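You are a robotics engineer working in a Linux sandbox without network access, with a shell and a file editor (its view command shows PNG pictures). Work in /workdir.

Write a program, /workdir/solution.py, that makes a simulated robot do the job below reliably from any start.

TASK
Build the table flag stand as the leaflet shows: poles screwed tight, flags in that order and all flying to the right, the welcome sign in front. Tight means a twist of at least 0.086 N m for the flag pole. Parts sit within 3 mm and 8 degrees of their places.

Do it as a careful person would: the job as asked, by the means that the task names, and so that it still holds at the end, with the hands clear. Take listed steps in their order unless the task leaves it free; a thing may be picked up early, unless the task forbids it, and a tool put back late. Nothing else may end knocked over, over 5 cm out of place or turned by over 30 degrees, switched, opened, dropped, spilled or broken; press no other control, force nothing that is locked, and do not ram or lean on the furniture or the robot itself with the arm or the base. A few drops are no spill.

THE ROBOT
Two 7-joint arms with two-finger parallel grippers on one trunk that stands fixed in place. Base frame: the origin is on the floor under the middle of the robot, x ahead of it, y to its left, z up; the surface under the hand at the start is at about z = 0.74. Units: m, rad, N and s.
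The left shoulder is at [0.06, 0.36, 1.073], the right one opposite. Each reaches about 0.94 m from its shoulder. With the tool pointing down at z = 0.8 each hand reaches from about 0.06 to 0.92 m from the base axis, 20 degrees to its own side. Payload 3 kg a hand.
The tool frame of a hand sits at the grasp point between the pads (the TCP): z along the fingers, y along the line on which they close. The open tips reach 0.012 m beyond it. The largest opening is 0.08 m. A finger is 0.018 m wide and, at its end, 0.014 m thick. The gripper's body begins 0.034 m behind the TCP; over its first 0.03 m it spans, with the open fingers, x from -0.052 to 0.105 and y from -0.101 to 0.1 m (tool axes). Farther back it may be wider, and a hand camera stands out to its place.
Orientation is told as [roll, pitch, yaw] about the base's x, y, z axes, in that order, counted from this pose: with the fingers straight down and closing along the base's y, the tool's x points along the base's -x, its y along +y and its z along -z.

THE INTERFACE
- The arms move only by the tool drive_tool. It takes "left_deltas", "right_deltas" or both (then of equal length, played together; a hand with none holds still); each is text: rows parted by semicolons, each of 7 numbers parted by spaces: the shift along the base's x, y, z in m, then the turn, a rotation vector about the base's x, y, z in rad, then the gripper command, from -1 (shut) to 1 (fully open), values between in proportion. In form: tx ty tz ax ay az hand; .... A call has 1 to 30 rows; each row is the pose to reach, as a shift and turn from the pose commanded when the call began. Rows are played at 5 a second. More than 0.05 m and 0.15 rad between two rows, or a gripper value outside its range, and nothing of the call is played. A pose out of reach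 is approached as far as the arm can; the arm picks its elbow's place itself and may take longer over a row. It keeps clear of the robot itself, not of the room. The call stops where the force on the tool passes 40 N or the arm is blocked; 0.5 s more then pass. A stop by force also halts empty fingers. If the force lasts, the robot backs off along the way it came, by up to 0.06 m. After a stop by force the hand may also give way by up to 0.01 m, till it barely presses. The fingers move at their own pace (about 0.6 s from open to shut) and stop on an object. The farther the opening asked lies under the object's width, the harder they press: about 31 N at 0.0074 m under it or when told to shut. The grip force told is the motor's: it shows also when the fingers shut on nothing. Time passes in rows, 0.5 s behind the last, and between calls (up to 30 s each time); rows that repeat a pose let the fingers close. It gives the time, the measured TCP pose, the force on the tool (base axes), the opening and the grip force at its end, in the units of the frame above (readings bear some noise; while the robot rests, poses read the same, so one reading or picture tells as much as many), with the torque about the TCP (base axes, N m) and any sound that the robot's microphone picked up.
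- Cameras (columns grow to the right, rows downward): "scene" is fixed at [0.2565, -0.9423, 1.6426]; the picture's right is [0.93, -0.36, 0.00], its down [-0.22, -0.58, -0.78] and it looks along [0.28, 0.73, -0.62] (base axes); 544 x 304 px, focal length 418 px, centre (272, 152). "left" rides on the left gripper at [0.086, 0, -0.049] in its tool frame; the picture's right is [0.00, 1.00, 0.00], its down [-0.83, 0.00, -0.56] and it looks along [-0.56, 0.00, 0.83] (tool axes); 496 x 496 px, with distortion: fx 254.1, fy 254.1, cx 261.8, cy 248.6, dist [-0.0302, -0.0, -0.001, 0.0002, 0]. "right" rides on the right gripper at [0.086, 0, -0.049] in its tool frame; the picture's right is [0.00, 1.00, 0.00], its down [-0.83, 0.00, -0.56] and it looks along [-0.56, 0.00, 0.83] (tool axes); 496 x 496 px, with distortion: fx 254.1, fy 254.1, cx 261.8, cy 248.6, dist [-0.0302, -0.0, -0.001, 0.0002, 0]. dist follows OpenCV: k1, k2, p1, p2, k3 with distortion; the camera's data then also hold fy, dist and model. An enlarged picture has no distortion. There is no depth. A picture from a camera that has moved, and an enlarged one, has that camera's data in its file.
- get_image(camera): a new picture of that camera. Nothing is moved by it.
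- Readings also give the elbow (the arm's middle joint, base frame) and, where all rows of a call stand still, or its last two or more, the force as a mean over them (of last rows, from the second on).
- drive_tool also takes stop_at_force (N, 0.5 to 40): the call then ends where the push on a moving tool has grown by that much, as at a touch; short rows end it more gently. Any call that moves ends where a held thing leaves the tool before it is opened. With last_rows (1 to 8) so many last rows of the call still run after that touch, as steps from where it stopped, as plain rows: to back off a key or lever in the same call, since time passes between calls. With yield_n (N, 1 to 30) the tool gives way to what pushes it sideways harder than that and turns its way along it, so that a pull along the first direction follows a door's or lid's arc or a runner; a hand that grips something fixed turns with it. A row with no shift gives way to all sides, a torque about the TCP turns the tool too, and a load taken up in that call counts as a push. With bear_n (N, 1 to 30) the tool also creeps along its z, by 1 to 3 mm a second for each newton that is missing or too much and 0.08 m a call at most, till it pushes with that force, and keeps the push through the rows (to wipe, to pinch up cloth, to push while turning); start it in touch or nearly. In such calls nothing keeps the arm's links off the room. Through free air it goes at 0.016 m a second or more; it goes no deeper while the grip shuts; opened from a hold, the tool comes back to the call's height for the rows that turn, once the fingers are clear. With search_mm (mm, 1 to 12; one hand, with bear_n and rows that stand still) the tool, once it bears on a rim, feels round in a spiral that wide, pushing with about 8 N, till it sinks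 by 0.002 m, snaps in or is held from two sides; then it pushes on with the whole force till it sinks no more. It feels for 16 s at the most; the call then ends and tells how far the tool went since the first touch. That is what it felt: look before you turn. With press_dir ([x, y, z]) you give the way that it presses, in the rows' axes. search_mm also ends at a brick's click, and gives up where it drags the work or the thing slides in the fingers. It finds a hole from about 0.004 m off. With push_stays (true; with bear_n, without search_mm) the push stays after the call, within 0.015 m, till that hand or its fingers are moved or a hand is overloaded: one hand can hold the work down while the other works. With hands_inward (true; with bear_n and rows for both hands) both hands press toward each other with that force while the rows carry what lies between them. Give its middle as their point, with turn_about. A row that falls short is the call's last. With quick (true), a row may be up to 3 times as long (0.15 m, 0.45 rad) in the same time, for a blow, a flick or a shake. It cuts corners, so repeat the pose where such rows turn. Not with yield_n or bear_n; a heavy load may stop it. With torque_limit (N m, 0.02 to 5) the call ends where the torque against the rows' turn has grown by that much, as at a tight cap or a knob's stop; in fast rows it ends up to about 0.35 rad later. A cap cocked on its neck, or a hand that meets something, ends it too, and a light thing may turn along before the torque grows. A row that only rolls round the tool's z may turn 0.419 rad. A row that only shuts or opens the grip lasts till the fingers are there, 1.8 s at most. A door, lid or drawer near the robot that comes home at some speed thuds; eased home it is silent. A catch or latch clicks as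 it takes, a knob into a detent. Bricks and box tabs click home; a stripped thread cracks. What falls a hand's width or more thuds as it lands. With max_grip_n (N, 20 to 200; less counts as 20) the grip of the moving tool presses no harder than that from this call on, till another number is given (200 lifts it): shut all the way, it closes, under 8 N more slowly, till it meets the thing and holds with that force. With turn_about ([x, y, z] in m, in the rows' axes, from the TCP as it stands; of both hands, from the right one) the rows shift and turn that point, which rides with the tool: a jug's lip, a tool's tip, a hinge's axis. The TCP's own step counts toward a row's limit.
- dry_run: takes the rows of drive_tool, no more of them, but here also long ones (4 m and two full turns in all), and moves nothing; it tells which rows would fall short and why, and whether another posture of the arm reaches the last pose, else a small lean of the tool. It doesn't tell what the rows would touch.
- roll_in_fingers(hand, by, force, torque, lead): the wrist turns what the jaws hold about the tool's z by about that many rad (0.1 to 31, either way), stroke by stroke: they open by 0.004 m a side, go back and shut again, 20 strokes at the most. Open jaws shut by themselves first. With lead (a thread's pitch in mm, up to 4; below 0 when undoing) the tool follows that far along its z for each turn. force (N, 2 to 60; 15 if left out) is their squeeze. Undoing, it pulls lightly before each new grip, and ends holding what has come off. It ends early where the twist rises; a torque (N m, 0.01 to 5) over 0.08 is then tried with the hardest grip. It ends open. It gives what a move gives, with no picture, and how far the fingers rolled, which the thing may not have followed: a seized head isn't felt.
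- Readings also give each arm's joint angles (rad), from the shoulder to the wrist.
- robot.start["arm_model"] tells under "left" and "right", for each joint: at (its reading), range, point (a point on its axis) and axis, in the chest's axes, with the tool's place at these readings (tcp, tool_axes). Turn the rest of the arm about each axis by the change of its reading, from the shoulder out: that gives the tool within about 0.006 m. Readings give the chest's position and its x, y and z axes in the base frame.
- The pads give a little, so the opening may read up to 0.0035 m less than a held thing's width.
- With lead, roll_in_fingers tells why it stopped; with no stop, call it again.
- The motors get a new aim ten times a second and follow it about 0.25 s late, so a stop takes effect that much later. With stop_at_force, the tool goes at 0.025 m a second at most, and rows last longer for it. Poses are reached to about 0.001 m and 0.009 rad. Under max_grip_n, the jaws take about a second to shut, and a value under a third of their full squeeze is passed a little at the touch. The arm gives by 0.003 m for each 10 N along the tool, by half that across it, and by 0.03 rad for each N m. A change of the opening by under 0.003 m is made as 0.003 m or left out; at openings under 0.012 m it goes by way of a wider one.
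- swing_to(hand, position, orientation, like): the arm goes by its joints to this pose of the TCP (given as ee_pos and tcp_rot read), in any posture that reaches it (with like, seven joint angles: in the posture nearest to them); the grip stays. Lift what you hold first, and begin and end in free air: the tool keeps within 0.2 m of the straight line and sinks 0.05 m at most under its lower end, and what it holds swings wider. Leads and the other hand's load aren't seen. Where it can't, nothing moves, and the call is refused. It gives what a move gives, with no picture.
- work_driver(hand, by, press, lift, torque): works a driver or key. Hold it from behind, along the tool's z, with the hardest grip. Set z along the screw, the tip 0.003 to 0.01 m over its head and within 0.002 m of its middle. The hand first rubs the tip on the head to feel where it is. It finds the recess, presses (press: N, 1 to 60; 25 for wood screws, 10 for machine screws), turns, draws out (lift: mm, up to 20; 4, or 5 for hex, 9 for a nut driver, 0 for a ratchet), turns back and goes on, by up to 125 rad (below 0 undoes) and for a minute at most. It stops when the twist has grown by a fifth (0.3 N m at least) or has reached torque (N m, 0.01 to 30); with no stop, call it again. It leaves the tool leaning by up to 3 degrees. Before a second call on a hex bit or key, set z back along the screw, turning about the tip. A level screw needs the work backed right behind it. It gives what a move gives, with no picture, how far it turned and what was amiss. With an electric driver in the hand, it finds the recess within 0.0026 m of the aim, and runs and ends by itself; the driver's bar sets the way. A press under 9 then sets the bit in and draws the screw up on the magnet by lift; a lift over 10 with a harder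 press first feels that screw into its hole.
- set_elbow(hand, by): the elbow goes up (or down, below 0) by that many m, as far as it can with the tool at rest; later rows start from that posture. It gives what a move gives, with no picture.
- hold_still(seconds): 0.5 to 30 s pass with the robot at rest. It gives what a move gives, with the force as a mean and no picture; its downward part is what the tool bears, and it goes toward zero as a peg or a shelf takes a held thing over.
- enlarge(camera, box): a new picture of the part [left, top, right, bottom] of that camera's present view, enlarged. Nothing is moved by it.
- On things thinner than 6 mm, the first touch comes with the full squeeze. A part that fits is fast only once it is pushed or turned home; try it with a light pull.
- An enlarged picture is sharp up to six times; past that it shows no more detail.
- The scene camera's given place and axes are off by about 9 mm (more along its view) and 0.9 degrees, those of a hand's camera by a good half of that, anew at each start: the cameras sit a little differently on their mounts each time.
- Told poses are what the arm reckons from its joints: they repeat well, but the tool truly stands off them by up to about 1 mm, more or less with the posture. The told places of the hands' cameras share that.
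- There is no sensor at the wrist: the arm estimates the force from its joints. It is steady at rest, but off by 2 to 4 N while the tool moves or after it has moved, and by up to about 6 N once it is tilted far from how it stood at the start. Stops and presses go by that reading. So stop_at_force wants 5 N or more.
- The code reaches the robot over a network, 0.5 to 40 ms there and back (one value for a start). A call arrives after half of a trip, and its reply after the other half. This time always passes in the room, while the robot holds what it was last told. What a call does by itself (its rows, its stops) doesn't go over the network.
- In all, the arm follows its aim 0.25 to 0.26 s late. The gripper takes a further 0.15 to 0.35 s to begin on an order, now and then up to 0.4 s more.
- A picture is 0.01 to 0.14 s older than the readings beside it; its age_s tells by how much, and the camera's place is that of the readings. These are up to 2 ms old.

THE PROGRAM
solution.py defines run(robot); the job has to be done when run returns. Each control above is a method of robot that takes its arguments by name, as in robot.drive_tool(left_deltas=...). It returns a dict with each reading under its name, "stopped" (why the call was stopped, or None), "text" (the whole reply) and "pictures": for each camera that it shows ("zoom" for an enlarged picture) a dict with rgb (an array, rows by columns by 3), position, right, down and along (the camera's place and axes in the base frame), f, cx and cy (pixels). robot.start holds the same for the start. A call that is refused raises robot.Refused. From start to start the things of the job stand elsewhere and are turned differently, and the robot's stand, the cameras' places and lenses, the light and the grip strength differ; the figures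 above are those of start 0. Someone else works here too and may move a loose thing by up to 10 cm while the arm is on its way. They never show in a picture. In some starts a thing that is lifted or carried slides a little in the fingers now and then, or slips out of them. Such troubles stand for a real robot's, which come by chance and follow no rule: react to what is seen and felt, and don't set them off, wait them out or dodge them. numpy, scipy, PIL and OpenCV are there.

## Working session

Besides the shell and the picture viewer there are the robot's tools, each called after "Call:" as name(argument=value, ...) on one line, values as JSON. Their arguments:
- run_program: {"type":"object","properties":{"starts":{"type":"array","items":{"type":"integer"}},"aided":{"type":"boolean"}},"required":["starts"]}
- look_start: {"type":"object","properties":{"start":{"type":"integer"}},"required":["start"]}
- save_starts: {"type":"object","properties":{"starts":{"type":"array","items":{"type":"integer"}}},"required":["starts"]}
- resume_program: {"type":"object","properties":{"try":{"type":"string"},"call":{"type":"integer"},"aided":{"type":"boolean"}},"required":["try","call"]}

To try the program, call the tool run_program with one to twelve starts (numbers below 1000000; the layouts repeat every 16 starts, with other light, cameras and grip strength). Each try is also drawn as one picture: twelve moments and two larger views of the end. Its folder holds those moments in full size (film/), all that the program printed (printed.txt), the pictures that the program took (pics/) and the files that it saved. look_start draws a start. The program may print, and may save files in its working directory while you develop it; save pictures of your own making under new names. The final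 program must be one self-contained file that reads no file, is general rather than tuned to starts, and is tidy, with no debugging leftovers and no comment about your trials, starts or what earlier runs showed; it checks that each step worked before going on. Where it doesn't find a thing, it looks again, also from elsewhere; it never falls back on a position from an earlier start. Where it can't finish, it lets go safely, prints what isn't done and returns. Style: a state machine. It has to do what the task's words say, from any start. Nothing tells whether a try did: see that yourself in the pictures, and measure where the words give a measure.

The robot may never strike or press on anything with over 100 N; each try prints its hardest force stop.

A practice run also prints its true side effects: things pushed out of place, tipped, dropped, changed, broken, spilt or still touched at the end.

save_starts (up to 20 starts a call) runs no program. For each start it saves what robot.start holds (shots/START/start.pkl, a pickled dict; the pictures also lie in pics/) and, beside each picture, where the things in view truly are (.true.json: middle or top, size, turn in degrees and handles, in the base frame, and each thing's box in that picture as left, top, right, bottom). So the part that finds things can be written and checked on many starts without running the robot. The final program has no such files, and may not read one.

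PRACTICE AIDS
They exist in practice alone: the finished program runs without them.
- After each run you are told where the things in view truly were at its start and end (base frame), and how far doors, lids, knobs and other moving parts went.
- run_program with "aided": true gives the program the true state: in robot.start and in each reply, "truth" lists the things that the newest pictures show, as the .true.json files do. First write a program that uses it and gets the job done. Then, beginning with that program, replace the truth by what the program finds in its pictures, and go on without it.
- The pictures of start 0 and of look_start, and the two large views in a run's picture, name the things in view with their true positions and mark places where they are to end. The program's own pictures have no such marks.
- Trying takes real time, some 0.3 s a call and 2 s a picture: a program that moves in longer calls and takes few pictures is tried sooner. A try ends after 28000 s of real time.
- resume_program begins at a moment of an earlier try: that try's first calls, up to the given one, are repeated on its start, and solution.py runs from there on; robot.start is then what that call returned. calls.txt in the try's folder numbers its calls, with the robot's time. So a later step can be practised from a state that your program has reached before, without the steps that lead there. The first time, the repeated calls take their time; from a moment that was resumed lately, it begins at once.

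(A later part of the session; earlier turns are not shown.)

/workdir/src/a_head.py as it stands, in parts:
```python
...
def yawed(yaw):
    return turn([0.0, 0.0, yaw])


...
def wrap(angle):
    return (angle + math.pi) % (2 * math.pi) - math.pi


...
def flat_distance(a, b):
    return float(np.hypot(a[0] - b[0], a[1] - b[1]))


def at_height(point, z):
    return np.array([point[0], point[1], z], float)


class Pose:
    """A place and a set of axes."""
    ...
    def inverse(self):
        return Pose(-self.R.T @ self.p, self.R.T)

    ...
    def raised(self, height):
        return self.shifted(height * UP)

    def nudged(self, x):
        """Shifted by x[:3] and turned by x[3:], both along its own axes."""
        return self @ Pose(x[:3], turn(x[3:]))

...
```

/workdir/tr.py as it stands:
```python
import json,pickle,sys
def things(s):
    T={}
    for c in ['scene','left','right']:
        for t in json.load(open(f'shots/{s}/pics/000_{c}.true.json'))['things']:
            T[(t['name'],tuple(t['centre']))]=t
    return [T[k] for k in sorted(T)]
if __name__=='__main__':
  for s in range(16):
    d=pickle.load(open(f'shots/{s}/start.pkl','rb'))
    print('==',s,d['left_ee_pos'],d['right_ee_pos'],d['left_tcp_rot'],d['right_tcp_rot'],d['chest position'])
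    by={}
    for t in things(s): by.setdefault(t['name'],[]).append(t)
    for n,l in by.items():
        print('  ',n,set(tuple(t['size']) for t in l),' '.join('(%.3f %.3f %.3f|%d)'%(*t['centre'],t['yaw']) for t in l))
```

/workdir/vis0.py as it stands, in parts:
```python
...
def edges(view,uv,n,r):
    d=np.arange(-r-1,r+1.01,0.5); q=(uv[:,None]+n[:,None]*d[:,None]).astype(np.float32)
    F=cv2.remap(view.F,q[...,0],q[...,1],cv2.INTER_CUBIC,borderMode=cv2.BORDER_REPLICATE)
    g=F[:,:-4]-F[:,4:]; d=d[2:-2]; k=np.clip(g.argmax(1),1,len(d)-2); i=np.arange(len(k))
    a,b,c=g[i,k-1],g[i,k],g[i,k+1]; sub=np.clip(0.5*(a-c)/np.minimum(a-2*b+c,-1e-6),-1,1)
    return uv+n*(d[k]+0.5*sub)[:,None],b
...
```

View /workdir/v/a.png

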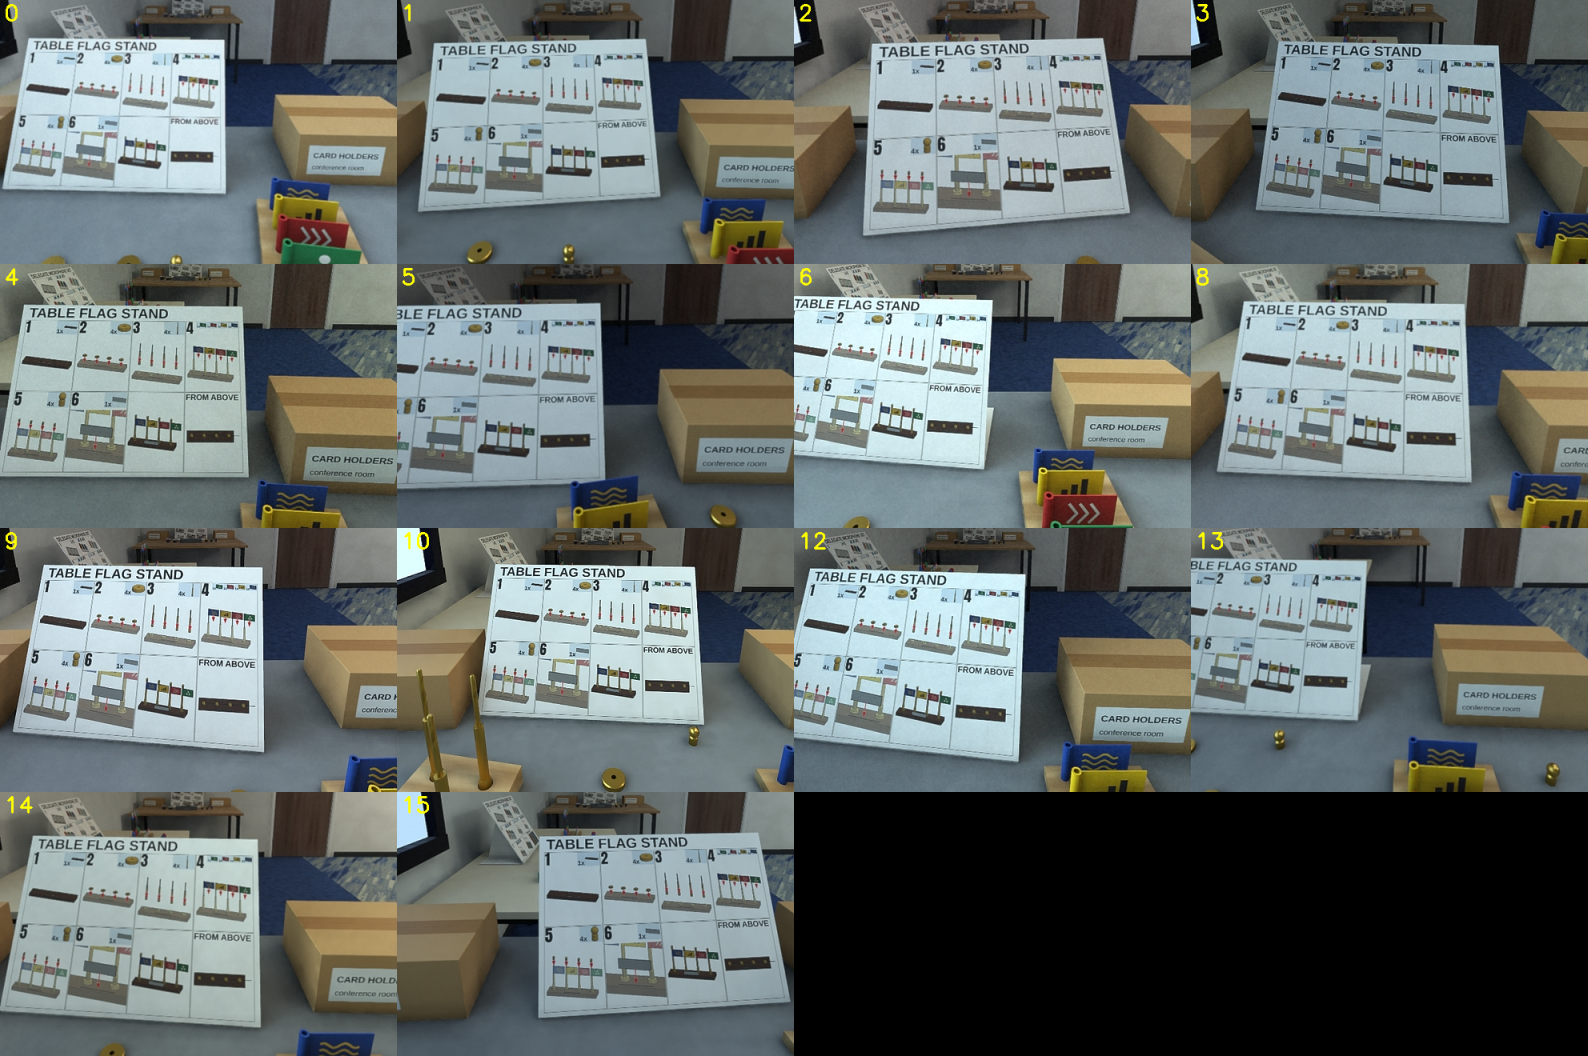

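```bash
cd /workdir; cat > src/b_shapes.py <<'E'

# ------------------------------------------------------------------ the parts
# A shape is a list of convex pieces, each given by its corners.

def lathe(*rings, sides=36):
    """A round piece from (radius, height) pairs in mm."""
    a = np.linspace(0, 2 * math.pi, sides, endpoint=False)
    return MM * np.concatenate([np.c_[r * np.cos(a), r * np.sin(a), np.full(sides, z)] for r, z in rings])


def brick(x, y, z):
    """A box from its limits in mm."""
    return MM * np.array(list(itertools.product(x, y, z)), float)


TABLE = 0.74
ROSETTE_HEIGHT = 9 * MM
ROSETTE = [lathe((17, 0), (17, 7.5), (15.5, 9))]
BALL_HEIGHT = 22.8 * MM
FINIAL = [lathe((6.6, 0), (6.6, 14), (4.6, 16)),
          lathe(*[(8 * math.cos(a), 22.8 + 8 * math.sin(a)) for a in np.linspace(-1.5, 1.5, 17)])]
POLE_LENGTH = 185 * MM
SHOULDER_HEIGHT = 115 * MM
POLE_TIP = [lathe((3.3, 115), (3.3, 183), (2.3, 185))]
POLE = [lathe((8, 0), (8, 28), (6, 32)), lathe((6, 32), (6, 115))] + POLE_TIP
FLAG_HEIGHT = 56 * MM
FLAG_LENGTH = 85 * MM
FLAG = [lathe((6, 0), (6, 56)), brick((5, 85), (-1, 1), (4, 55))]
SIGN_HEIGHT = 36 * MM
SIGN = [brick((-60, 60), (-1.5, 1.5), (0, 36))]

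# The base's frame lies on its top face: x to the right and y to the back, seen from the front.
BASE_TOP = TABLE + 28 * MM
STUD_HEIGHT = 21 * MM
STUD = [lathe((3, 0), (3, 20), (2, 21))]
STUD_PLACES = MM * np.array([[x, 8.0, 0.0] for x in (-150, -50, 50, 150)])
SLOT_PLACE = MM * np.array([0.0, -30.0, 0.0])
SLOT_DEPTH = 10 * MM
SLOT = [brick((-61, 61), (-2.5, 2.5), (0,))]

BLOCK_TOP = TABLE + 30 * MM
BLOCK_FLOOR = TABLE + 6 * MM
BLOCK_HOLES = MM * np.array([[x, y, 0.0] for x in (-35, 35) for y in (-35, 35)])
RACK_TOP = TABLE + 16 * MM
PEG_PITCH = 40 * MM

# Tints as (log red/green, log green/blue), counted from the grey of the table.
FLAG_TINTS = {"green": (-0.75, 0.48), "red": (1.08, 0.08), "yellow": (0.26, 1.42), "blue": (-0.33, -0.56)}

E
cat > src/c_vision.py <<'E'

# ------------------------------------------------------------------ pictures

CAMERA_TILT = math.atan2(0.562, 0.827)
MOUNT = Pose([0.086, 0.0, -0.049], np.array([[0, 1, 0],
                                             [-math.cos(CAMERA_TILT), 0, -math.sin(CAMERA_TILT)],
                                             [-math.sin(CAMERA_TILT), 0, math.cos(CAMERA_TILT)]]).T)


class Camera:
    """What has been learned about one hand's camera."""

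    def __init__(self):
        self.mend = np.zeros(6)     # from its told pose to its true one
        self.lift = 0.0             # added to the arm's heights, so that the table is at TABLE
        self.grey = np.zeros(2)     # the tint that it gives to the table


class View:
    """One undistorted picture of a hand camera."""

    def __init__(self, picture, camera, opening=0.08):
        self.rgb = picture["rgb"]
        self.camera = camera
        self.opening = opening
        self.f = picture["f"]
        self.centre = np.array([picture["cx"], picture["cy"]]) - 0.5
        axes = np.array([picture["right"], picture["down"], picture["along"]]).T
        self.told = Pose(picture["position"], Rotation.from_matrix(axes).as_matrix())
        self.size = self.rgb.shape[1], self.rgb.shape[0]

    @property
    def eye(self):
        return self.told.nudged(self.camera.mend).raised(self.camera.lift)

    @property
    def tool(self):
        return (self.told @ MOUNT.inverse()).raised(self.camera.lift)

    def project(self, points, eye=None):
        eye = eye or self.eye
        q = (np.asarray(points) - eye.p) @ eye.R
        return self.f * q[..., :2] / np.maximum(q[..., 2:], 0.005) + self.centre

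    def ray(self, pixel):
        return self.eye.R @ np.r_[(np.asarray(pixel) - self.centre) / self.f, 1.0]

    def on_level(self, pixel, z):
        """Where the ray through a pixel meets the level z."""
        ray, origin = self.ray(pixel), self.eye.p
        return origin + ray * (z - origin[2]) / ray[2]

    def scale(self, point):
        """Pixels per metre at a point."""
        eye = self.eye
        return self.f / max(0.02, (point - eye.p) @ eye.R[:, 2])

    def tints(self, blur=1.0):
        """Maps of log red/green, log green/blue and log brightness."""
        logs = np.log(cv2.GaussianBlur(self.rgb.astype(np.float32), (0, 0), blur) + 8)
        grey = self.camera.grey.astype(np.float32)
        return logs[..., 0] - logs[..., 1] - grey[0], logs[..., 1] - logs[..., 2] - grey[1], logs[..., 1]

    def cover(self, pieces):
        """The mask of the pixels that convex pieces (in the base frame) cover."""
        mask = np.zeros(self.rgb.shape[:2], np.uint8)
        for piece in pieces:
            hull = cv2.convexHull(np.clip(self.project(piece), -2e4, 2e4).astype(np.float32))
            cv2.fillConvexPoly(mask, np.round(16 * hull).astype(np.int32), 1, shift=4)
        return mask

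    def hand_pieces(self):
        """The fingers and the gripper's body, a little too large, in the base frame."""
        half = self.opening / 2 / MM
        pieces = [brick((-32, 32), (-105, 105), (-45, -33))]
        for side in (-1, 1):
            pieces.append(brick((-10.5, 10.5), side * (half + np.array([-1.5, 16])), (-13, 13.5)))
            pieces.append(np.r_[brick((-11, 11), side * (half + np.array([5, 18])), (-5,)),
                                brick((-13, 13), side * (half + np.array([3, 30])), (-36, -24))])
        tool = self.tool
        return [tool(piece) for piece in pieces]


def ramp(value, low, high):
    return np.clip((value - low) / (high - low), 0, 1)


def brass(a, b, light):
    return np.minimum(b, 1.0)


def darkness(a, b, light):
    return -light


def likeness(tint):
    """A feature that is highest where the picture has this tint."""
    return lambda a, b, light: -np.minimum(np.hypot(a - tint[0], b - tint[1]), 0.8)


def outline(view, pieces, hidden, step=3.0):
    """Points along the visible outline of convex pieces: where they are in space, and their normals in the picture."""
    blocked = view.cover(pieces) | hidden
    points, normals = [], []
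    for piece in pieces:
        pixels = view.project(piece)
        corners = cv2.convexHull(pixels.astype(np.float32), returnPoints=False)[:, 0]
        following = np.roll(corners, -1)
        edge = pixels[following] - pixels[corners]
        length = np.linalg.norm(edge, axis=1) + 1e-9
        way = np.r_[0, np.cumsum(length)]
        along = np.arange(step / 2, way[-1], max(step, way[-1] / 1500))
        k = np.searchsorted(way, along) - 1
        share = ((along - way[k]) / length[k])[:, None]
        point = piece[corners[k]] * (1 - share) + piece[following[k]] * share
        normal = np.c_[edge[k, 1], -edge[k, 0]] / length[k, None]
        outside = np.round(view.project(point) + 2 * normal).astype(int)
        seen = np.all((outside > 4) & (outside < np.array(view.size) - 5), axis=1)
        seen[seen] = blocked[outside[seen, 1], outside[seen, 0]] == 0
        points.append(point[seen])
        normals.append(normal[seen])
    return np.concatenate(points), np.concatenate(normals)


def best_shift(feature, pixels, normals, reach):
    """The shift in the picture, up to reach, that lays an outline best onto rising edges."""
    smooth = cv2.GaussianBlur(feature, (0, 0), 1.5)
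    slope = np.dstack([cv2.Sobel(smooth, -1, 1, 0), cv2.Sobel(smooth, -1, 0, 1)]) / 8
    slope /= np.linalg.norm(slope, axis=2, keepdims=True) + 0.02
    slope = cv2.copyMakeBorder(slope, *[reach] * 4, cv2.BORDER_CONSTANT)
    spots = np.round(pixels).astype(int)
    low, high = spots.min(0), spots.max(0) + 1
    template = np.zeros((high[1] - low[1], high[0] - low[0], 2), np.float32)
    np.add.at(template, (spots[:, 1] - low[1], spots[:, 0] - low[0]), -normals / len(normals))
    score = cv2.matchTemplate(slope[low[1]:high[1] + 2 * reach, low[0]:high[0] + 2 * reach], template, cv2.TM_CCORR)
    offsets = np.arange(-reach, reach + 1) / reach
    score -= (0.03 * (offsets[:, None] ** 2 + offsets ** 2)).astype(np.float32)
    return np.array(cv2.minMaxLoc(score)[3], float) - reach


def nearest_edges(feature, pixels, normals, reach):
    """How far along each normal the feature falls off most steeply, and by how much."""
    steps = np.arange(-reach - 1.5, reach + 1.6, 0.5)
    spots = (pixels[:, None] + normals[:, None] * steps[:, None]).astype(np.float32)
    profile = cv2.remap(feature, spots[..., 0], spots[..., 1], cv2.INTER_CUBIC, borderMode=cv2.BORDER_REPLICATE)
    fall = profile[:, :-4] - profile[:, 4:]
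    k = fall[:, 1:-1].argmax(1) + 1
    before, peak, after = (fall[np.arange(len(k)), k + j] for j in (-1, 0, 1))
    return steps[k + 2] + 0.5 * np.clip(0.5 * (before - after) / np.minimum(before - 2 * peak + after, -1e-6), -1, 1), peak


def fit(views, shape, guess, feature, spread, reach, behind=(), pivot=(0, 0, 0)):
    """Lays a shape's outline onto pictures.

    spread tells how far (mm, mrad) the pose may differ from the guess, along and about the guess's own
    axes through the pivot; reach is how far off the guess may look; behind lists pieces that hide the shape.
    Returns the pose and, of the worst picture, the share of the outline that has an edge under it.
    """
    spread = np.maximum(np.array(spread, float), 1e-3)
    maps = [feature(*view.tints()).astype(np.float32) for view in views]
    eyes = [view.eye for view in views]
    masks = [cv2.dilate(view.cover(view.hand_pieces() + list(behind)), np.ones((7, 7), np.uint8)) for view in views]
    anchor = guess @ Pose(pivot)

    def posed(x):
        return anchor.nudged(x[:6] * spread * MM) @ Pose(pivot).inverse()

    def misfit(x, matches):
        pose = posed(x)
        gaps = [weight * (((view.project(pose(own), eye) - spots) * normals).sum(1) + x[6])
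                for view, eye, (own, normals, spots, weight) in zip(views, eyes, matches)]
        return np.concatenate(gaps)

    x, quality = np.zeros(7), 0.0
    for window in (None, 7, 4, 3, 3):
        pose, matches, shares = posed(x), [], []
        for view, picture, mask in zip(views, maps, masks):
            points, normals = outline(view, [pose(piece) for piece in shape], mask)
            if len(points) < 12:
                return guess, 0.0
            pixels = view.project(points)
            if window is None:
                shift = best_shift(picture, pixels, normals, max(2, round(reach * view.scale(points.mean(0)))))
                spots, weight = pixels + shift, np.ones(len(pixels))
            else:
                offset, strength = nearest_edges(picture, pixels, normals, window)
                spots = pixels + normals * offset[:, None]
                weight = ramp(strength, 0.02, 0.10) / np.sqrt(1 + ((offset - x[6]) / (0.35 * window)) ** 2)
                shares.append(np.mean((strength > 0.04) & (np.abs(offset - x[6]) < 1.6)))
            matches.append((pose.inverse()(points), normals, spots, weight * min(1.0, 6 / math.sqrt(len(points)))))
        x = least_squares(lambda y: np.r_[misfit(y, matches), y], x, max_nfev=8).x
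        quality = min(shares, default=0.0)
    return posed(x), float(quality)


def calibrate(camera, groups, shape, place):
    """Finds a camera's true place on the hand from pictures of one standing part.

    The pictures of a group share the arm's posture, and so its small error.
    Returns what is left unexplained, in metres; the camera is changed only if that is little.
    """
    middle = np.concatenate(shape).mean(0)
    sights = []
    for number, views in enumerate(groups):
        for view in views:
            pose, quality = fit([view], shape, Pose(place), brass, (30, 30, 10, 0, 0, 0), 25 * MM)
            if quality < 0.6:
                return math.inf
            sights.append((number, view, view.project(pose(middle)), view.scale(place) * MM))

    def misses(x):
        errors = MM * x[9:].reshape(-1, 3)
        return np.concatenate([(view.project(place + middle + MM * x[6:9] + errors[number],
                                             view.told.nudged(MM * x[:6])) - pixel) / scale
                               for number, view, pixel, scale in sights])

    weights = np.r_[[1 / 8] * 3, [1 / 12] * 3, 1 / 30, 1 / 30, 1 / 5, [1 / 0.2] * (3 * len(groups))]
    x = least_squares(lambda y: np.r_[misses(y) / 0.07, y * weights], np.zeros(len(weights))).x
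    left_over = MM * np.abs(misses(x)).max()
    if left_over < 0.6 * MM:
        camera.mend, camera.lift = MM * x[:6], -MM * x[8]
    return left_over

E
cat > src/d_survey.py <<'E'

# ------------------------------------------------------------------ the survey

class Survey:
    """Pictures of the whole table, fused into maps seen from above, one level at a time."""

    CELL = 2.5 * MM
    CORNER = np.array([0.22, -0.70])
    SIZE = (360, 620)

    def __init__(self, views):
        self.views = views
        self.tints = [view.tints(0.7) for view in views]
        self.clear = [1 - cv2.dilate(view.cover(view.hand_pieces()), np.ones((31, 31), np.uint8)) for view in views]
        self.x, self.y = (self.CORNER[k] + self.CELL * index for k, index in enumerate(np.indices(self.SIZE)))

    def level(self, z, *memberships):
        """For each membership function, its mean over the pictures that show each cell at height z."""
        cells = np.dstack([self.x, self.y, np.full(self.SIZE, z)])
        sums = np.zeros((len(memberships) + 1,) + self.SIZE, np.float32)
        for view, tints, clear in zip(self.views, self.tints, self.clear):
            u, v = np.moveaxis(view.project(cells).astype(np.float32), 2, 0)
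            nearness = (0.3 ** 2 / ((cells - view.eye.p) ** 2).sum(2)) ** 2
            weight = cv2.remap(clear, u, v, cv2.INTER_NEAREST) * nearness
            sums[-1] += weight
            for k, membership in enumerate(memberships):
                sums[k] += weight * cv2.remap(membership(*tints).astype(np.float32), u, v, cv2.INTER_LINEAR)
        return sums[:-1] / (sums[-1] + 1e-4)

    def mean_over(self, level, inside, radius, yaw=0.0):
        """A map's mean round each cell, over the offsets (x, y in a frame turned by yaw) that inside accepts."""
        n = round(radius / self.CELL)
        dx, dy = (np.indices((2 * n + 1, 2 * n + 1)) - n) * self.CELL
        kernel = inside(dx * math.cos(yaw) + dy * math.sin(yaw), dy * math.cos(yaw) - dx * math.sin(yaw))
        return cv2.filter2D(level, -1, (kernel / kernel.sum()).astype(np.float32), borderType=cv2.BORDER_CONSTANT)

    def over_ring(self, level, inner, outer):
        return self.mean_over(level, lambda x, y: (np.hypot(x, y) >= inner) & (np.hypot(x, y) <= outer), outer)

    def peak(self, score):
        cell = np.unravel_index(score.argmax(), score.shape)
        return np.array([self.x[cell], self.y[cell], TABLE]), float(score[cell])

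    def slab(self, inner, outer, half_x, half_y, yaws):
        """The best pose of a rectangle that holds the map inner and is framed by the map outer."""
        def score(yaw):
            def grown(by):
                return lambda x, y: (np.abs(x) < half_x + by) & (np.abs(y) < half_y + by)
            radius = math.hypot(half_x, half_y) + 0.03
            frame = self.mean_over(outer, lambda x, y: grown(0.018)(x, y) & ~grown(0.002)(x, y), radius, yaw)
            return self.peak(self.mean_over(inner, grown(0), radius, yaw) * (0.2 + frame))

        yaw = max(yaws, key=lambda angle: score(angle)[1])
        yaw = max(yaw + np.radians(np.arange(-3, 3.1, 1)), key=lambda angle: score(angle)[1])
        place, value = score(yaw)
        return Pose(place, yawed(yaw)), value

    def loose_parts(self):
        """The rosettes and the standing finials on the bare table, as lists of places."""
        found = []
        taken = np.zeros(self.SIZE, bool)
        for z, core, ring in ((TABLE + 7 * MM, 13 * MM, (23 * MM, 30 * MM)), (TABLE + 21 * MM, 5 * MM, (15 * MM, 22 * MM))):
            metal, bare = self.level(z, is_brass, is_table)
            score = self.over_ring(metal, 0, core) * ramp(self.over_ring(bare, *ring), 0.3, 0.75)
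            places = []
            while len(places) < 6:
                place, value = self.peak(np.where(taken, 0, score))
                if value < (0.62 if core > 0.01 else 0.4):
                    break
                places.append(place)
                taken |= np.hypot(self.x - place[0], self.y - place[1]) < core + 14 * MM
            found.append(places)
        return found

    def base(self):
        wood, bare, light = self.level(BASE_TOP, is_dark_wood, is_table, lambda a, b, light: light)
        pose, value = self.slab(wood, bare, 0.19, 0.045, np.radians(np.arange(0, 180, 6)))
        if value < 0.5:
            return None
        pose = Pose(at_height(pose.p, BASE_TOP), pose.R)

        def slot_depth(candidate):
            across = SLOT_PLACE[1] + MM * np.arange(-12, 11, 2.0)
            points = candidate(np.array([[(x, y, 0) for x in np.linspace(-0.05, 0.05, 21)] for y in across]))
            cells = ((points[..., :2] - self.CORNER) / self.CELL).astype(np.float32)
            profile = cv2.remap(light, cells[..., 1], cells[..., 0], cv2.INTER_LINEAR).mean(1)
            return np.max(np.minimum(profile[:-6], profile[6:]) - profile[3:-3])

        return max(pose, Pose(pose.p, pose.R @ yawed(math.pi)), key=slot_depth)

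    def block(self):
        """The block that holds the poles."""
        wood, bare = self.level(BLOCK_TOP, is_light_wood, is_table)
        pose, value = self.slab(wood, bare, 0.06, 0.06, np.radians(np.arange(-45, 45, 6)))
        return Pose(at_height(pose.p, BLOCK_FLOOR), pose.R) if value > 0.6 else None

    def flags(self):
        """The flags in the rack, by colour: the foot of the sleeve, with x toward the free end."""
        members = [lambda a, b, light, tint=tint: ramp(np.hypot(a - tint[0], b - tint[1]), 0.5, 0.3)
                   for tint in FLAG_TINTS.values()]
        high = self.level(RACK_TOP + FLAG_HEIGHT - 4 * MM, *members)
        over = self.level(RACK_TOP + FLAG_HEIGHT + 14 * MM, *members)
        maps = dict(zip(FLAG_TINTS, high * (1 - 0.8 * over)))
        anchor, _ = self.peak(self.over_ring(maps["green"], 0, 0.05) * self.over_ring(maps["red"], 0, 0.1))
        near = np.hypot(self.x - anchor[0], self.y - anchor[1]) < 0.18

        def panels(yaw):
            return {colour: self.peak(near * self.mean_over(
                level, lambda x, y: (np.abs(x) < 0.045) & (np.abs(y) < 0.004), 0.046, yaw)) for colour, level in maps.items()}

        yaw = max(np.radians(np.arange(-150, -29, 3)), key=lambda angle: sum(v for _, v in panels(angle).values()))
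        return {colour: Pose(at_height(place, RACK_TOP), yawed(yaw)) @ Pose([-39.5 * MM, 0, 0])
                for colour, (place, value) in panels(yaw).items() if value > 0.2}


def is_table(a, b, light):
    return ramp(np.hypot(a, 0.7 * b), 0.16, 0.08)


def is_brass(a, b, light):
    return ramp(b, 0.3, 0.55) * ramp(np.abs(a - 0.2), 0.5, 0.35)


def is_dark_wood(a, b, light):
    return ramp(a, 0.06, 0.14) * ramp(b - a, 0.1, 0.02) * ramp(a, 0.8, 0.6)


def is_light_wood(a, b, light):
    return ramp(a, 0.08, 0.15) * ramp(b, 0.15, 0.25) * ramp(b - a, -0.02, 0.06)


def table_tint(views):
    """The tint that a camera gives to the table: the commonest one in the middle of the work area."""
    cells = np.array([(x, y, TABLE) for x in np.arange(0.35, 0.8, 0.01) for y in np.arange(-0.25, 0.45, 0.01)])
    samples = []
    for view in views:
        a, b, _ = view.tints(2.0)
        u, v = np.round(view.project(cells)).astype(int).T
        seen = (u >= 0) & (u < view.size[0]) & (v >= 0) & (v < 0.7 * view.size[1])
        samples.append(np.c_[a[v[seen], u[seen]], b[v[seen], u[seen]]] + view.camera.grey)
    samples = np.concatenate(samples)
    tint = np.median(samples, 0)
    for radius in (0.15, 0.08):
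        tint = np.median(samples[np.linalg.norm(samples - tint, axis=1) < radius], 0)
    return tint

E
cat > dev.py <<'E'
import glob,pickle,time,sys
for f in sorted(glob.glob('/workdir/src/*.py')): exec(compile(open(f).read(),f,'exec'))
np.set_printoptions(precision=2,suppress=True,linewidth=200)
def draw(view,pieces,sc=1,col=(255,0,255),im=None,hid=True):
    if im is None: im=cv2.resize(view.rgb,None,fx=sc,fy=sc,interpolation=cv2.INTER_CUBIC)[...,::-1].copy()
    m=view.cover(view.hand_pieces()) if hid else np.zeros(view.rgb.shape[:2],np.uint8)
    if len(pieces):
      P,n=outline(view,pieces,m)
      for p in view.project(P): cv2.circle(im,tuple(np.round((p+0.5)*sc-0.5).astype(int)),1 if sc>1 else 0,col,-1)
    return im
def grid(ims,cols,name='v/a.png',flip=True,sc=1):
    ims=[i[::-1,::-1] if flip else i for i in ims]; ims=ims+[ims[0]*0]*(-len(ims)%cols)
    g=np.vstack([np.hstack(ims[i:i+cols]) for i in range(0,len(ims),cols)])
    cv2.imwrite('/workdir/'+name,g if sc==1 else cv2.resize(g,None,fx=sc,fy=sc,interpolation=cv2.INTER_AREA))
E
cat > t6.py <<'E'
from dev import *
import tr
def check(S,s):
    T=tr.things(s); g=lambda n:[t for t in T if t['name']==n]
    t0=time.time(); ro,fi=S.loose_parts(); out=[]
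    for L,n in((ro,'rosette'),(fi,'ball finial')):
        out.append('%s %s'%(n[:3],[round(1000*min(flat_distance(p,t['centre']) for t in g(n))) for p in L]))
    b=S.base(); t=g('weighted flag base')[0]
    out.append('base %s %.0f'%((b.p-t['centre'])[:2]*1000,math.degrees(wrap(b.yaw-math.radians(t['yaw'])))) if b else 'NOBASE')
    k=S.block(); out.append('block %s'%[round(1000*min(flat_distance(p,t['centre']) for p in k(BLOCK_HOLES))) for t in g('flag pole')] if k else 'NOBLOCK')
    F=S.flags(); out.append(' '.join('%s%s'%(c[0],np.round((p([0.0395,0,0])-t['centre'])[:2]*1000)) for (c,p),t in zip(F.items(),g('table flag')))+' %.0f'%math.degrees(wrap(list(F.values())[0].yaw-math.radians(g('table flag')[0]['yaw']))))
    print('   ',*out,'%.1fs'%(time.time()-t0))
cal={}
for r in sorted(glob.glob('runs/00[67]_start*'),key=lambda r:int(r.split('start')[1])):
    s=int(r.split('start')[1]); st,log=pickle.load(open(r+'/log.pkl','rb'))
    C={h:Camera() for h in HANDS}
    V=[View(e['pic'],C[e['hand']]) for e in log if e['tag']=='survey']
    for h in HANDS: C[h].grey=table_tint([v for v in V if v.camera is C[h]])
    print(s); 
    if len(sys.argv)>1: check(Survey(V),s)
    for h in HANDS:
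        E=[e for e in log if e['hand']==h and e['tag'][0]=='cal']; c=E[0]['tag'][2].copy(); sh=ROSETTE if c[2]<0.75 else FINIAL; c[2]=TABLE
        G=[[View(e['pic'],C[h]) for e in E if e['tag'][1]==g] for g in range(6)]
        e1=calibrate(C[h],G,sh,c)
        print('   ',h[0],'%.2f'%(e1*1000),C[h].mend*1000,'%.2f'%(C[h].lift*1000),C[h].grey,end='')
    print(); check(Survey(V),s); cal[s]={h:C[h].__dict__ for h in HANDS}
pickle.dump(cal,open('cal.pkl','wb'))
E
python3 t6.py 1
```

```text
0
    ros [11, 10, 9, 9] bal [4, 6, 6, 5, 273] base [-3.   4.5] 1 block [322, 260] g[-9.  0.] r[-9.  1.] y[-13.   4.] b[-11.   4.] 2 7.6s
    l 0.14 [ -5.34  -1.15   0.19 -10.15  -2.87   5.73] -0.95 [-0.14 -0.08]    r 0.11 [-2.75  1.64 -7.06 -7.48  2.05 -3.16] 0.19 [-0.14 -0.08]
    ros [3, 2, 3, 4] bal [2, 3, 3, 3, 275] base [-0.5 -0.5] 1 block [327, 263] g[-4.  3.] r[-4.  1.] y[-5.  1.] b[-3.  1.] -1 7.1s
1
    ros [3, 2, 2, 5] bal [4, 6, 3, 6, 412, 324] base [0. 0.] 0 block [37, 37] g[-2.  3.] r[-2.  3.] y[-5.  3.] b[-4.  2.] -1 7.3s
    l 0.11 [-1.52  1.51 -1.91  1.54  1.39  1.12] 0.26 [-0.13 -0.06]    r 0.16 [ -1.98   3.1  -14.54   4.45   8.28   2.59] 0.37 [-0.15 -0.07]
    ros [2, 0, 1, 3] bal [1, 0, 0, 1, 409, 322] base [0. 0.] 0 block [184, 117] g[-2.  0.] r[-2.  3.] y[-5.  3.] b[-2.  2.] -1 7.2s
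2
    ros [3, 5, 3, 4] bal [8, 3, 4, 4, 285] base [0. 0.] 2 block [26, 24] g[3. 3.] r[4. 3.] y[4. 5.] b[6. 3.] 1 7.0s
    l inf [0. 0. 0. 0. 0. 0.] 0.00 [-0.12 -0.08]    r 0.21 [-2.14 -2.53 -1.92  4.92  3.08  3.35] 0.33 [-0.12 -0.07]
    ros [2, 3, 2, 3] bal [1, 1, 3, 3, 285] base [-2.5  0. ] 1 block [26, 24] g[-2.  3.] r[-1.  3.] y[-1.  0.] b[-1. -2.] -2 5.8s
3
    ros [4, 6, 4, 5] bal [7, 5, 8, 6, 454] base [ 0.  -2.5] -1 block [21, 23] g[-5. -4.] r[-5. -3.] y[-10.  -9.] b[-7. -5.] 2 6.2s
    l 0.16 [ 0.75  0.05 -0.64  9.73  0.09 -3.5 ] -0.44 [-0.15 -0.08]    r 0.07 [ 2.54  3.64 -5.63 -3.14  3.97 -9.99] 0.57 [-0.15 -0.09]
    ros [3, 2, 2, 4] bal [2, 2, 2, 3, 447] base [ 0.  -2.5] 0 block [25, 26] g[-2.  1.] r[ 0. -1.] y[-3. -1.] b[ 0. -0.] 2 6.2s
4
    ros [3, 4, 5, 4] bal [7, 4, 5, 5] base [-3. -3.] 0 block [31, 42] g[-5.  0.] r[-5. -2.] y[-8. -2.] b[-5. -2.] -2 6.9s
    l inf [0. 0. 0. 0. 0. 0.] 0.00 [-0.14 -0.03]    r 0.15 [ 2.57  4.63  3.01 -0.6  -1.17 -9.65] -0.48 [-0.12 -0.  ]
    ros [3, 3, 5, 4] bal [2, 2, 1, 2] base [-0.5 -0.5] 0 block [31, 42] g[-2.  0.] r[0. 3.] y[-3.  0.] b[0. 3.] 1 6.6s
5
    ros [4, 5, 7, 6] bal [5, 5, 4, 9, 456, 452] base [-4.   0.5] -1 block [225, 159] g[-1.  5.] r[-1.  6.] y[-5.  6.] b[ 0. 10.] 3 6.3s
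    l 0.08 [-0.09  7.2  -3.3   4.88  2.55 -6.37] -0.46 [-0.2  -0.11]    r 0.21 [-1.62 -3.23  4.9   5.58 -8.56  7.54] 0.66 [-0.14 -0.08]
    ros [2, 2, 3, 4] bal [1, 2, 1, 1, 338, 459] base [-1.5  0.5] -1 block [226, 159] g[-3.  2.] r[-4.  4.] y[-3.  1.] b[-2.  3.] 0 6.0s
6
    ros [3, 5, 10, 6] bal [6, 5, 4, 2, 581, 584] base [-2.5  0. ] 1 block [375, 306] g[2. 3.] r[5. 3.] y[3. 3.] b[5. 3.] 0 7.6s
    l 0.17 [  0.97  -1.43  -4.06 -10.55  -0.82   0.32] 0.37 [-0.16 -0.04]    r 0.19 [-0.06 -2.3  -5.27  9.26 -0.3  -7.15] 0.86 [-0.14 -0.04]
    ros [3, 3, 3, 5] bal [2, 4, 2, 2, 584, 589] base [-2.5  0. ] 0 block [380, 311] g[-5.  3.] r[-3.  5.] y[-7.  3.] b[-2.  5.] 0 7.0s
8
    ros [7, 5, 5, 6] bal [6, 4, 7, 7] base [2.5 2.5] 0 block [317, 264] g[2. 4.] r[4. 3.] y[1. 2.] b[4. 3.] 2 6.2s
    l 0.26 [ 0.39  2.14 -7.26  4.04 -8.45 -7.78] -0.52 [-0.04 -0.02]    r 0.07 [ 0.01 -4.34  2.14  1.36 -2.11 -3.58] 0.07 [-0.12 -0.05]
    ros [1, 3, 1, 1] bal [0, 1, 2, 2] base [0. 0.] 0 block [315, 262] g[-1.  4.] r[-1.  3.] y[-4.  2.] b[-1.  3.] 2 5.8s
9
    ros [6, 3, 2, 1] bal [6, 7, 5, 7, 469] base [-0.5 -4. ] -1 block [311, 242] g[-3. -2.] r[-2. -3.] y[-3. -3.] b[-0. -1.] -1 7.0s
    l 0.16 [ 0.43  1.67  3.52 13.71  2.41 -9.11] -0.08 [-0.09 -0.08]    r inf [0. 0. 0. 0. 0. 0.] 0.00 [-0.11 -0.07]
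    ros [3, 5, 2, 4] bal [6, 7, 5, 5, 472] base [-0.5 -4. ] 0 block [301, 231] g[-5.  1.] r[-2.  0.] y[-3. -3.] b[-0. -1.] -1 7.1s
10
    ros [5, 6, 3, 3] bal [3, 2, 2, 1, 310, 308] base [-0.5 -0.5] 0 block [27, 28] g[-4.  0.] r[-4.  1.] y[-7.  1.] b[-7.  0.] 2 7.6s
    l 0.12 [ 0.52 -2.33 -0.86  6.84  5.58  2.42] -0.24 [-0.1  -0.02]    r 0.23 [ 0.92  0.15 -2.13 -8.62 -1.9  -1.4 ] 0.80 [-0.12 -0.04]
    ros [3, 3, 1, 3] bal [1, 1, 1, 1, 312, 312] base [-0.5 -0.5] 0 block [33, 33] g[-2.  0.] r[0. 1.] y[-2.  1.] b[0. 0.] 2 7.5s
12
    ros [4, 4, 2, 1] bal [2, 3, 2, 4, 242, 169] base [-1.  5.] 0 block [29, 30] g[-1.  5.] r[-2.  5.] y[-4.  4.] b[-1.  4.] 0 6.9s
    l 0.19 [-6.68  0.44  2.08 -0.18  5.74 -5.09] 0.09 [-0.13 -0.06]    r 0.13 [-7.18  1.24 -1.72 -2.07  5.39 -0.73] 0.36 [-0.15 -0.07]
    ros [2, 1, 3, 2] bal [3, 3, 4, 2, 240, 260] base [-1.  0.] 0 block [29, 30] g[-1.  0.] r[1. 0.] y[-2. -1.] b[ 1. -1.] 0 7.3s
13
    ros [5, 7, 8, 6] bal [9, 6, 586, 521, 186, 633] base [2.  3.5] 0 block [37, 31, 31] g[ 1. -4.] r[ 1. -4.] y[-2. -5.] b[ 4. -5.] 3 6.9s
    l 0.12 [ -4.26   1.87 -12.68  -4.34  -6.62  11.48] -0.48 [-0.15 -0.08]    r 0.08 [-0.82 -0.41  4.16  9.07 10.67 -7.46] 0.09 [-0.15 -0.07]
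    ros [2, 2, 0, 0] bal [1, 2, 2, 180, 520, 639] base [-0.5 -1.5] 0 block [354, 351, 284] g[-1.  1.] r[-2.  1.] y[-4. -2.] b[-1. -0.] 0 6.6s
14
    ros [4, 6, 5, 6] bal [4, 5, 4, 4, 419, 413] base [ 0.5 -4.5] -0 block [259, 193] g[-1.  2.] r[-0.  3.] y[-3.  0.] b[-1.  3.] 1 6.5s
    l inf [0. 0. 0. 0. 0. 0.] 0.00 [-0.1   0.01]    r 0.13 [-3.14 -1.9  -8.98 -8.1  -1.49 -0.64] 0.33 [-0.1 -0. ]
    ros [4, 5, 5, 6] bal [2, 3, 5, 4, 419, 413] base [ 0.5 -4.5] -1 block [259, 193] g[-1. -1.] r[-0.  0.] y[-3.  0.] b[-1.  0.] 1 6.6s
15
    ros [9, 7, 10, 10] bal [9, 10, 9, 9] base [-5.  5.] -1 block [37, 34] g[-7.  7.] r[-7.  8.] y[-10.   8.] b[-7.  9.] -3 6.9s
    l 0.09 [-5.59 -1.65 -5.05 -8.74 -3.47  1.47] -0.15 [-0.14 -0.09]    r 0.07 [-4.78  3.4   3.77 -1.96 -2.02 -2.86] -0.12 [-0.14 -0.09]
    ros [3, 1, 3, 2] bal [2, 1, 2, 1] base [0. 0.] 0 block [31, 28] g[-2.  2.] r[-2.  3.] y[-5.  1.] b[-2.  1.] -3 6.2s
```

```bash
cd /workdir && ls && ls src runs && cat src/a_head.py src/b_shapes.py
```

```text
cal.pkl
dev.py
lib0.py
mont.py
pics
runs
shots
solution.py
src
start0
t1.py
t2.py
t3.py
t4.py
t5.py
t6.py
tr.py
v
vis0.py
runs:
002_start1
003_start7
004_start7
005_start7
006_start0
006_start4
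007_start1
007_start10
007_start12
007_start13
007_start14
007_start15
007_start2
007_start3
007_start5
007_start6
007_start8
007_start9

src:
a_head.py
b_shapes.py
c_vision.py
d_survey.py
"""Builds the table flag stand that the leaflet shows.

The program is a state machine (see Job at the end).  Everything is found with the
two hand cameras: a survey gives rough places, and every grasp and every fit is
measured again from close by, by laying a model's outline onto the pictures.
Lengths are in metres unless a name or a comment says mm.
"""
import itertools
import math

import cv2
import numpy as np
from scipy.optimize import least_squares
from scipy.spatial.transform import Rotation

MM = 0.001
UP = np.array([0.0, 0.0, 1.0])
HANDS = ("left", "right")


# ------------------------------------------------------------------ geometry

def turn(vector):
    """The rotation matrix of a rotation vector."""
    return cv2.Rodrigues(np.asarray(vector, float))[0]


def turn_of(matrix):
    """The rotation vector of a rotation matrix."""
    return Rotation.from_matrix(matrix).as_rotvec()


def yawed(yaw):
    return turn([0.0, 0.0, yaw])


def tool_frame(yaw=0.0, pitch=0.0, roll=0.0):
    """The tool's axes as columns; with no pitch and roll the fingers point down."""
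    return Rotation.from_euler("xyz", [roll, pitch, yaw]).as_matrix() @ np.diag([-1.0, 1.0, -1.0])


def wrap(angle):
    return (angle + math.pi) % (2 * math.pi) - math.pi


def unit(vector):
    return vector / np.linalg.norm(vector)


def flat_distance(a, b):
    return float(np.hypot(a[0] - b[0], a[1] - b[1]))


def at_height(point, z):
    return np.array([point[0], point[1], z], float)


class Pose:
    """A place and a set of axes."""

    def __init__(self, p, R=None):
        self.p = np.array(p, float)
        self.R = np.eye(3) if R is None else np.array(R, float)

    def __call__(self, points):
        return np.asarray(points, float) @ self.R.T + self.p

    def __matmul__(self, other):
        return Pose(self(other.p), self.R @ other.R)

    def inverse(self):
        return Pose(-self.R.T @ self.p, self.R.T)

    def shifted(self, shift):
        return Pose(self.p + shift, self.R)

    def raised(self, height):
        return self.shifted(height * UP)

    def nudged(self, x):
        """Shifted by x[:3] and turned by x[3:], both along its own axes."""
        return self @ Pose(x[:3], turn(x[3:]))

    @property
    def yaw(self):
        return math.atan2(-self.R[0, 1], self.R[1, 1])

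    @property
    def lean(self):
        return math.acos(min(1.0, abs(self.R[2, 2])))


# ------------------------------------------------------------------ the parts
# A shape is a list of convex pieces, each given by its corners.

def lathe(*rings, sides=36):
    """A round piece from (radius, height) pairs in mm."""
    a = np.linspace(0, 2 * math.pi, sides, endpoint=False)
    return MM * np.concatenate([np.c_[r * np.cos(a), r * np.sin(a), np.full(sides, z)] for r, z in rings])


def brick(x, y, z):
    """A box from its limits in mm."""
    return MM * np.array(list(itertools.product(x, y, z)), float)


TABLE = 0.74
ROSETTE_HEIGHT = 9 * MM
ROSETTE = [lathe((17, 0), (17, 7.5), (15.5, 9))]
BALL_HEIGHT = 22.8 * MM
FINIAL = [lathe((6.6, 0), (6.6, 14), (4.6, 16)),
          lathe(*[(8 * math.cos(a), 22.8 + 8 * math.sin(a)) for a in np.linspace(-1.5, 1.5, 17)])]
POLE_LENGTH = 185 * MM
SHOULDER_HEIGHT = 115 * MM
POLE_TIP = [lathe((3.3, 115), (3.3, 183), (2.3, 185))]
POLE = [lathe((8, 0), (8, 28), (6, 32)), lathe((6, 32), (6, 115))] + POLE_TIP
FLAG_HEIGHT = 56 * MM
FLAG_LENGTH = 85 * MM
FLAG = [lathe((6, 0), (6, 56)), brick((5, 85), (-1, 1), (4, 55))]
SIGN_HEIGHT = 36 * MM
SIGN = [brick((-60, 60), (-1.5, 1.5), (0, 36))]

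# The base's frame lies on its top face: x to the right and y to the back, seen from the front.
BASE_TOP = TABLE + 28 * MM
STUD_HEIGHT = 21 * MM
STUD = [lathe((3, 0), (3, 20), (2, 21))]
STUD_PLACES = MM * np.array([[x, 8.0, 0.0] for x in (-150, -50, 50, 150)])
SLOT_PLACE = MM * np.array([0.0, -30.0, 0.0])
SLOT_DEPTH = 10 * MM
SLOT = [brick((-61, 61), (-2.5, 2.5), (0,))]

BLOCK_TOP = TABLE + 30 * MM
BLOCK_FLOOR = TABLE + 6 * MM
BLOCK_HOLES = MM * np.array([[x, y, 0.0] for x in (-35, 35) for y in (-35, 35)])
RACK_TOP = TABLE + 16 * MM
PEG_PITCH = 40 * MM

# Tints as (log red/green, log green/blue), counted from the grey of the table.
FLAG_TINTS = {"green": (-0.75, 0.48), "red": (1.08, 0.08), "yellow": (0.26, 1.42), "blue": (-0.33, -0.56)}
```

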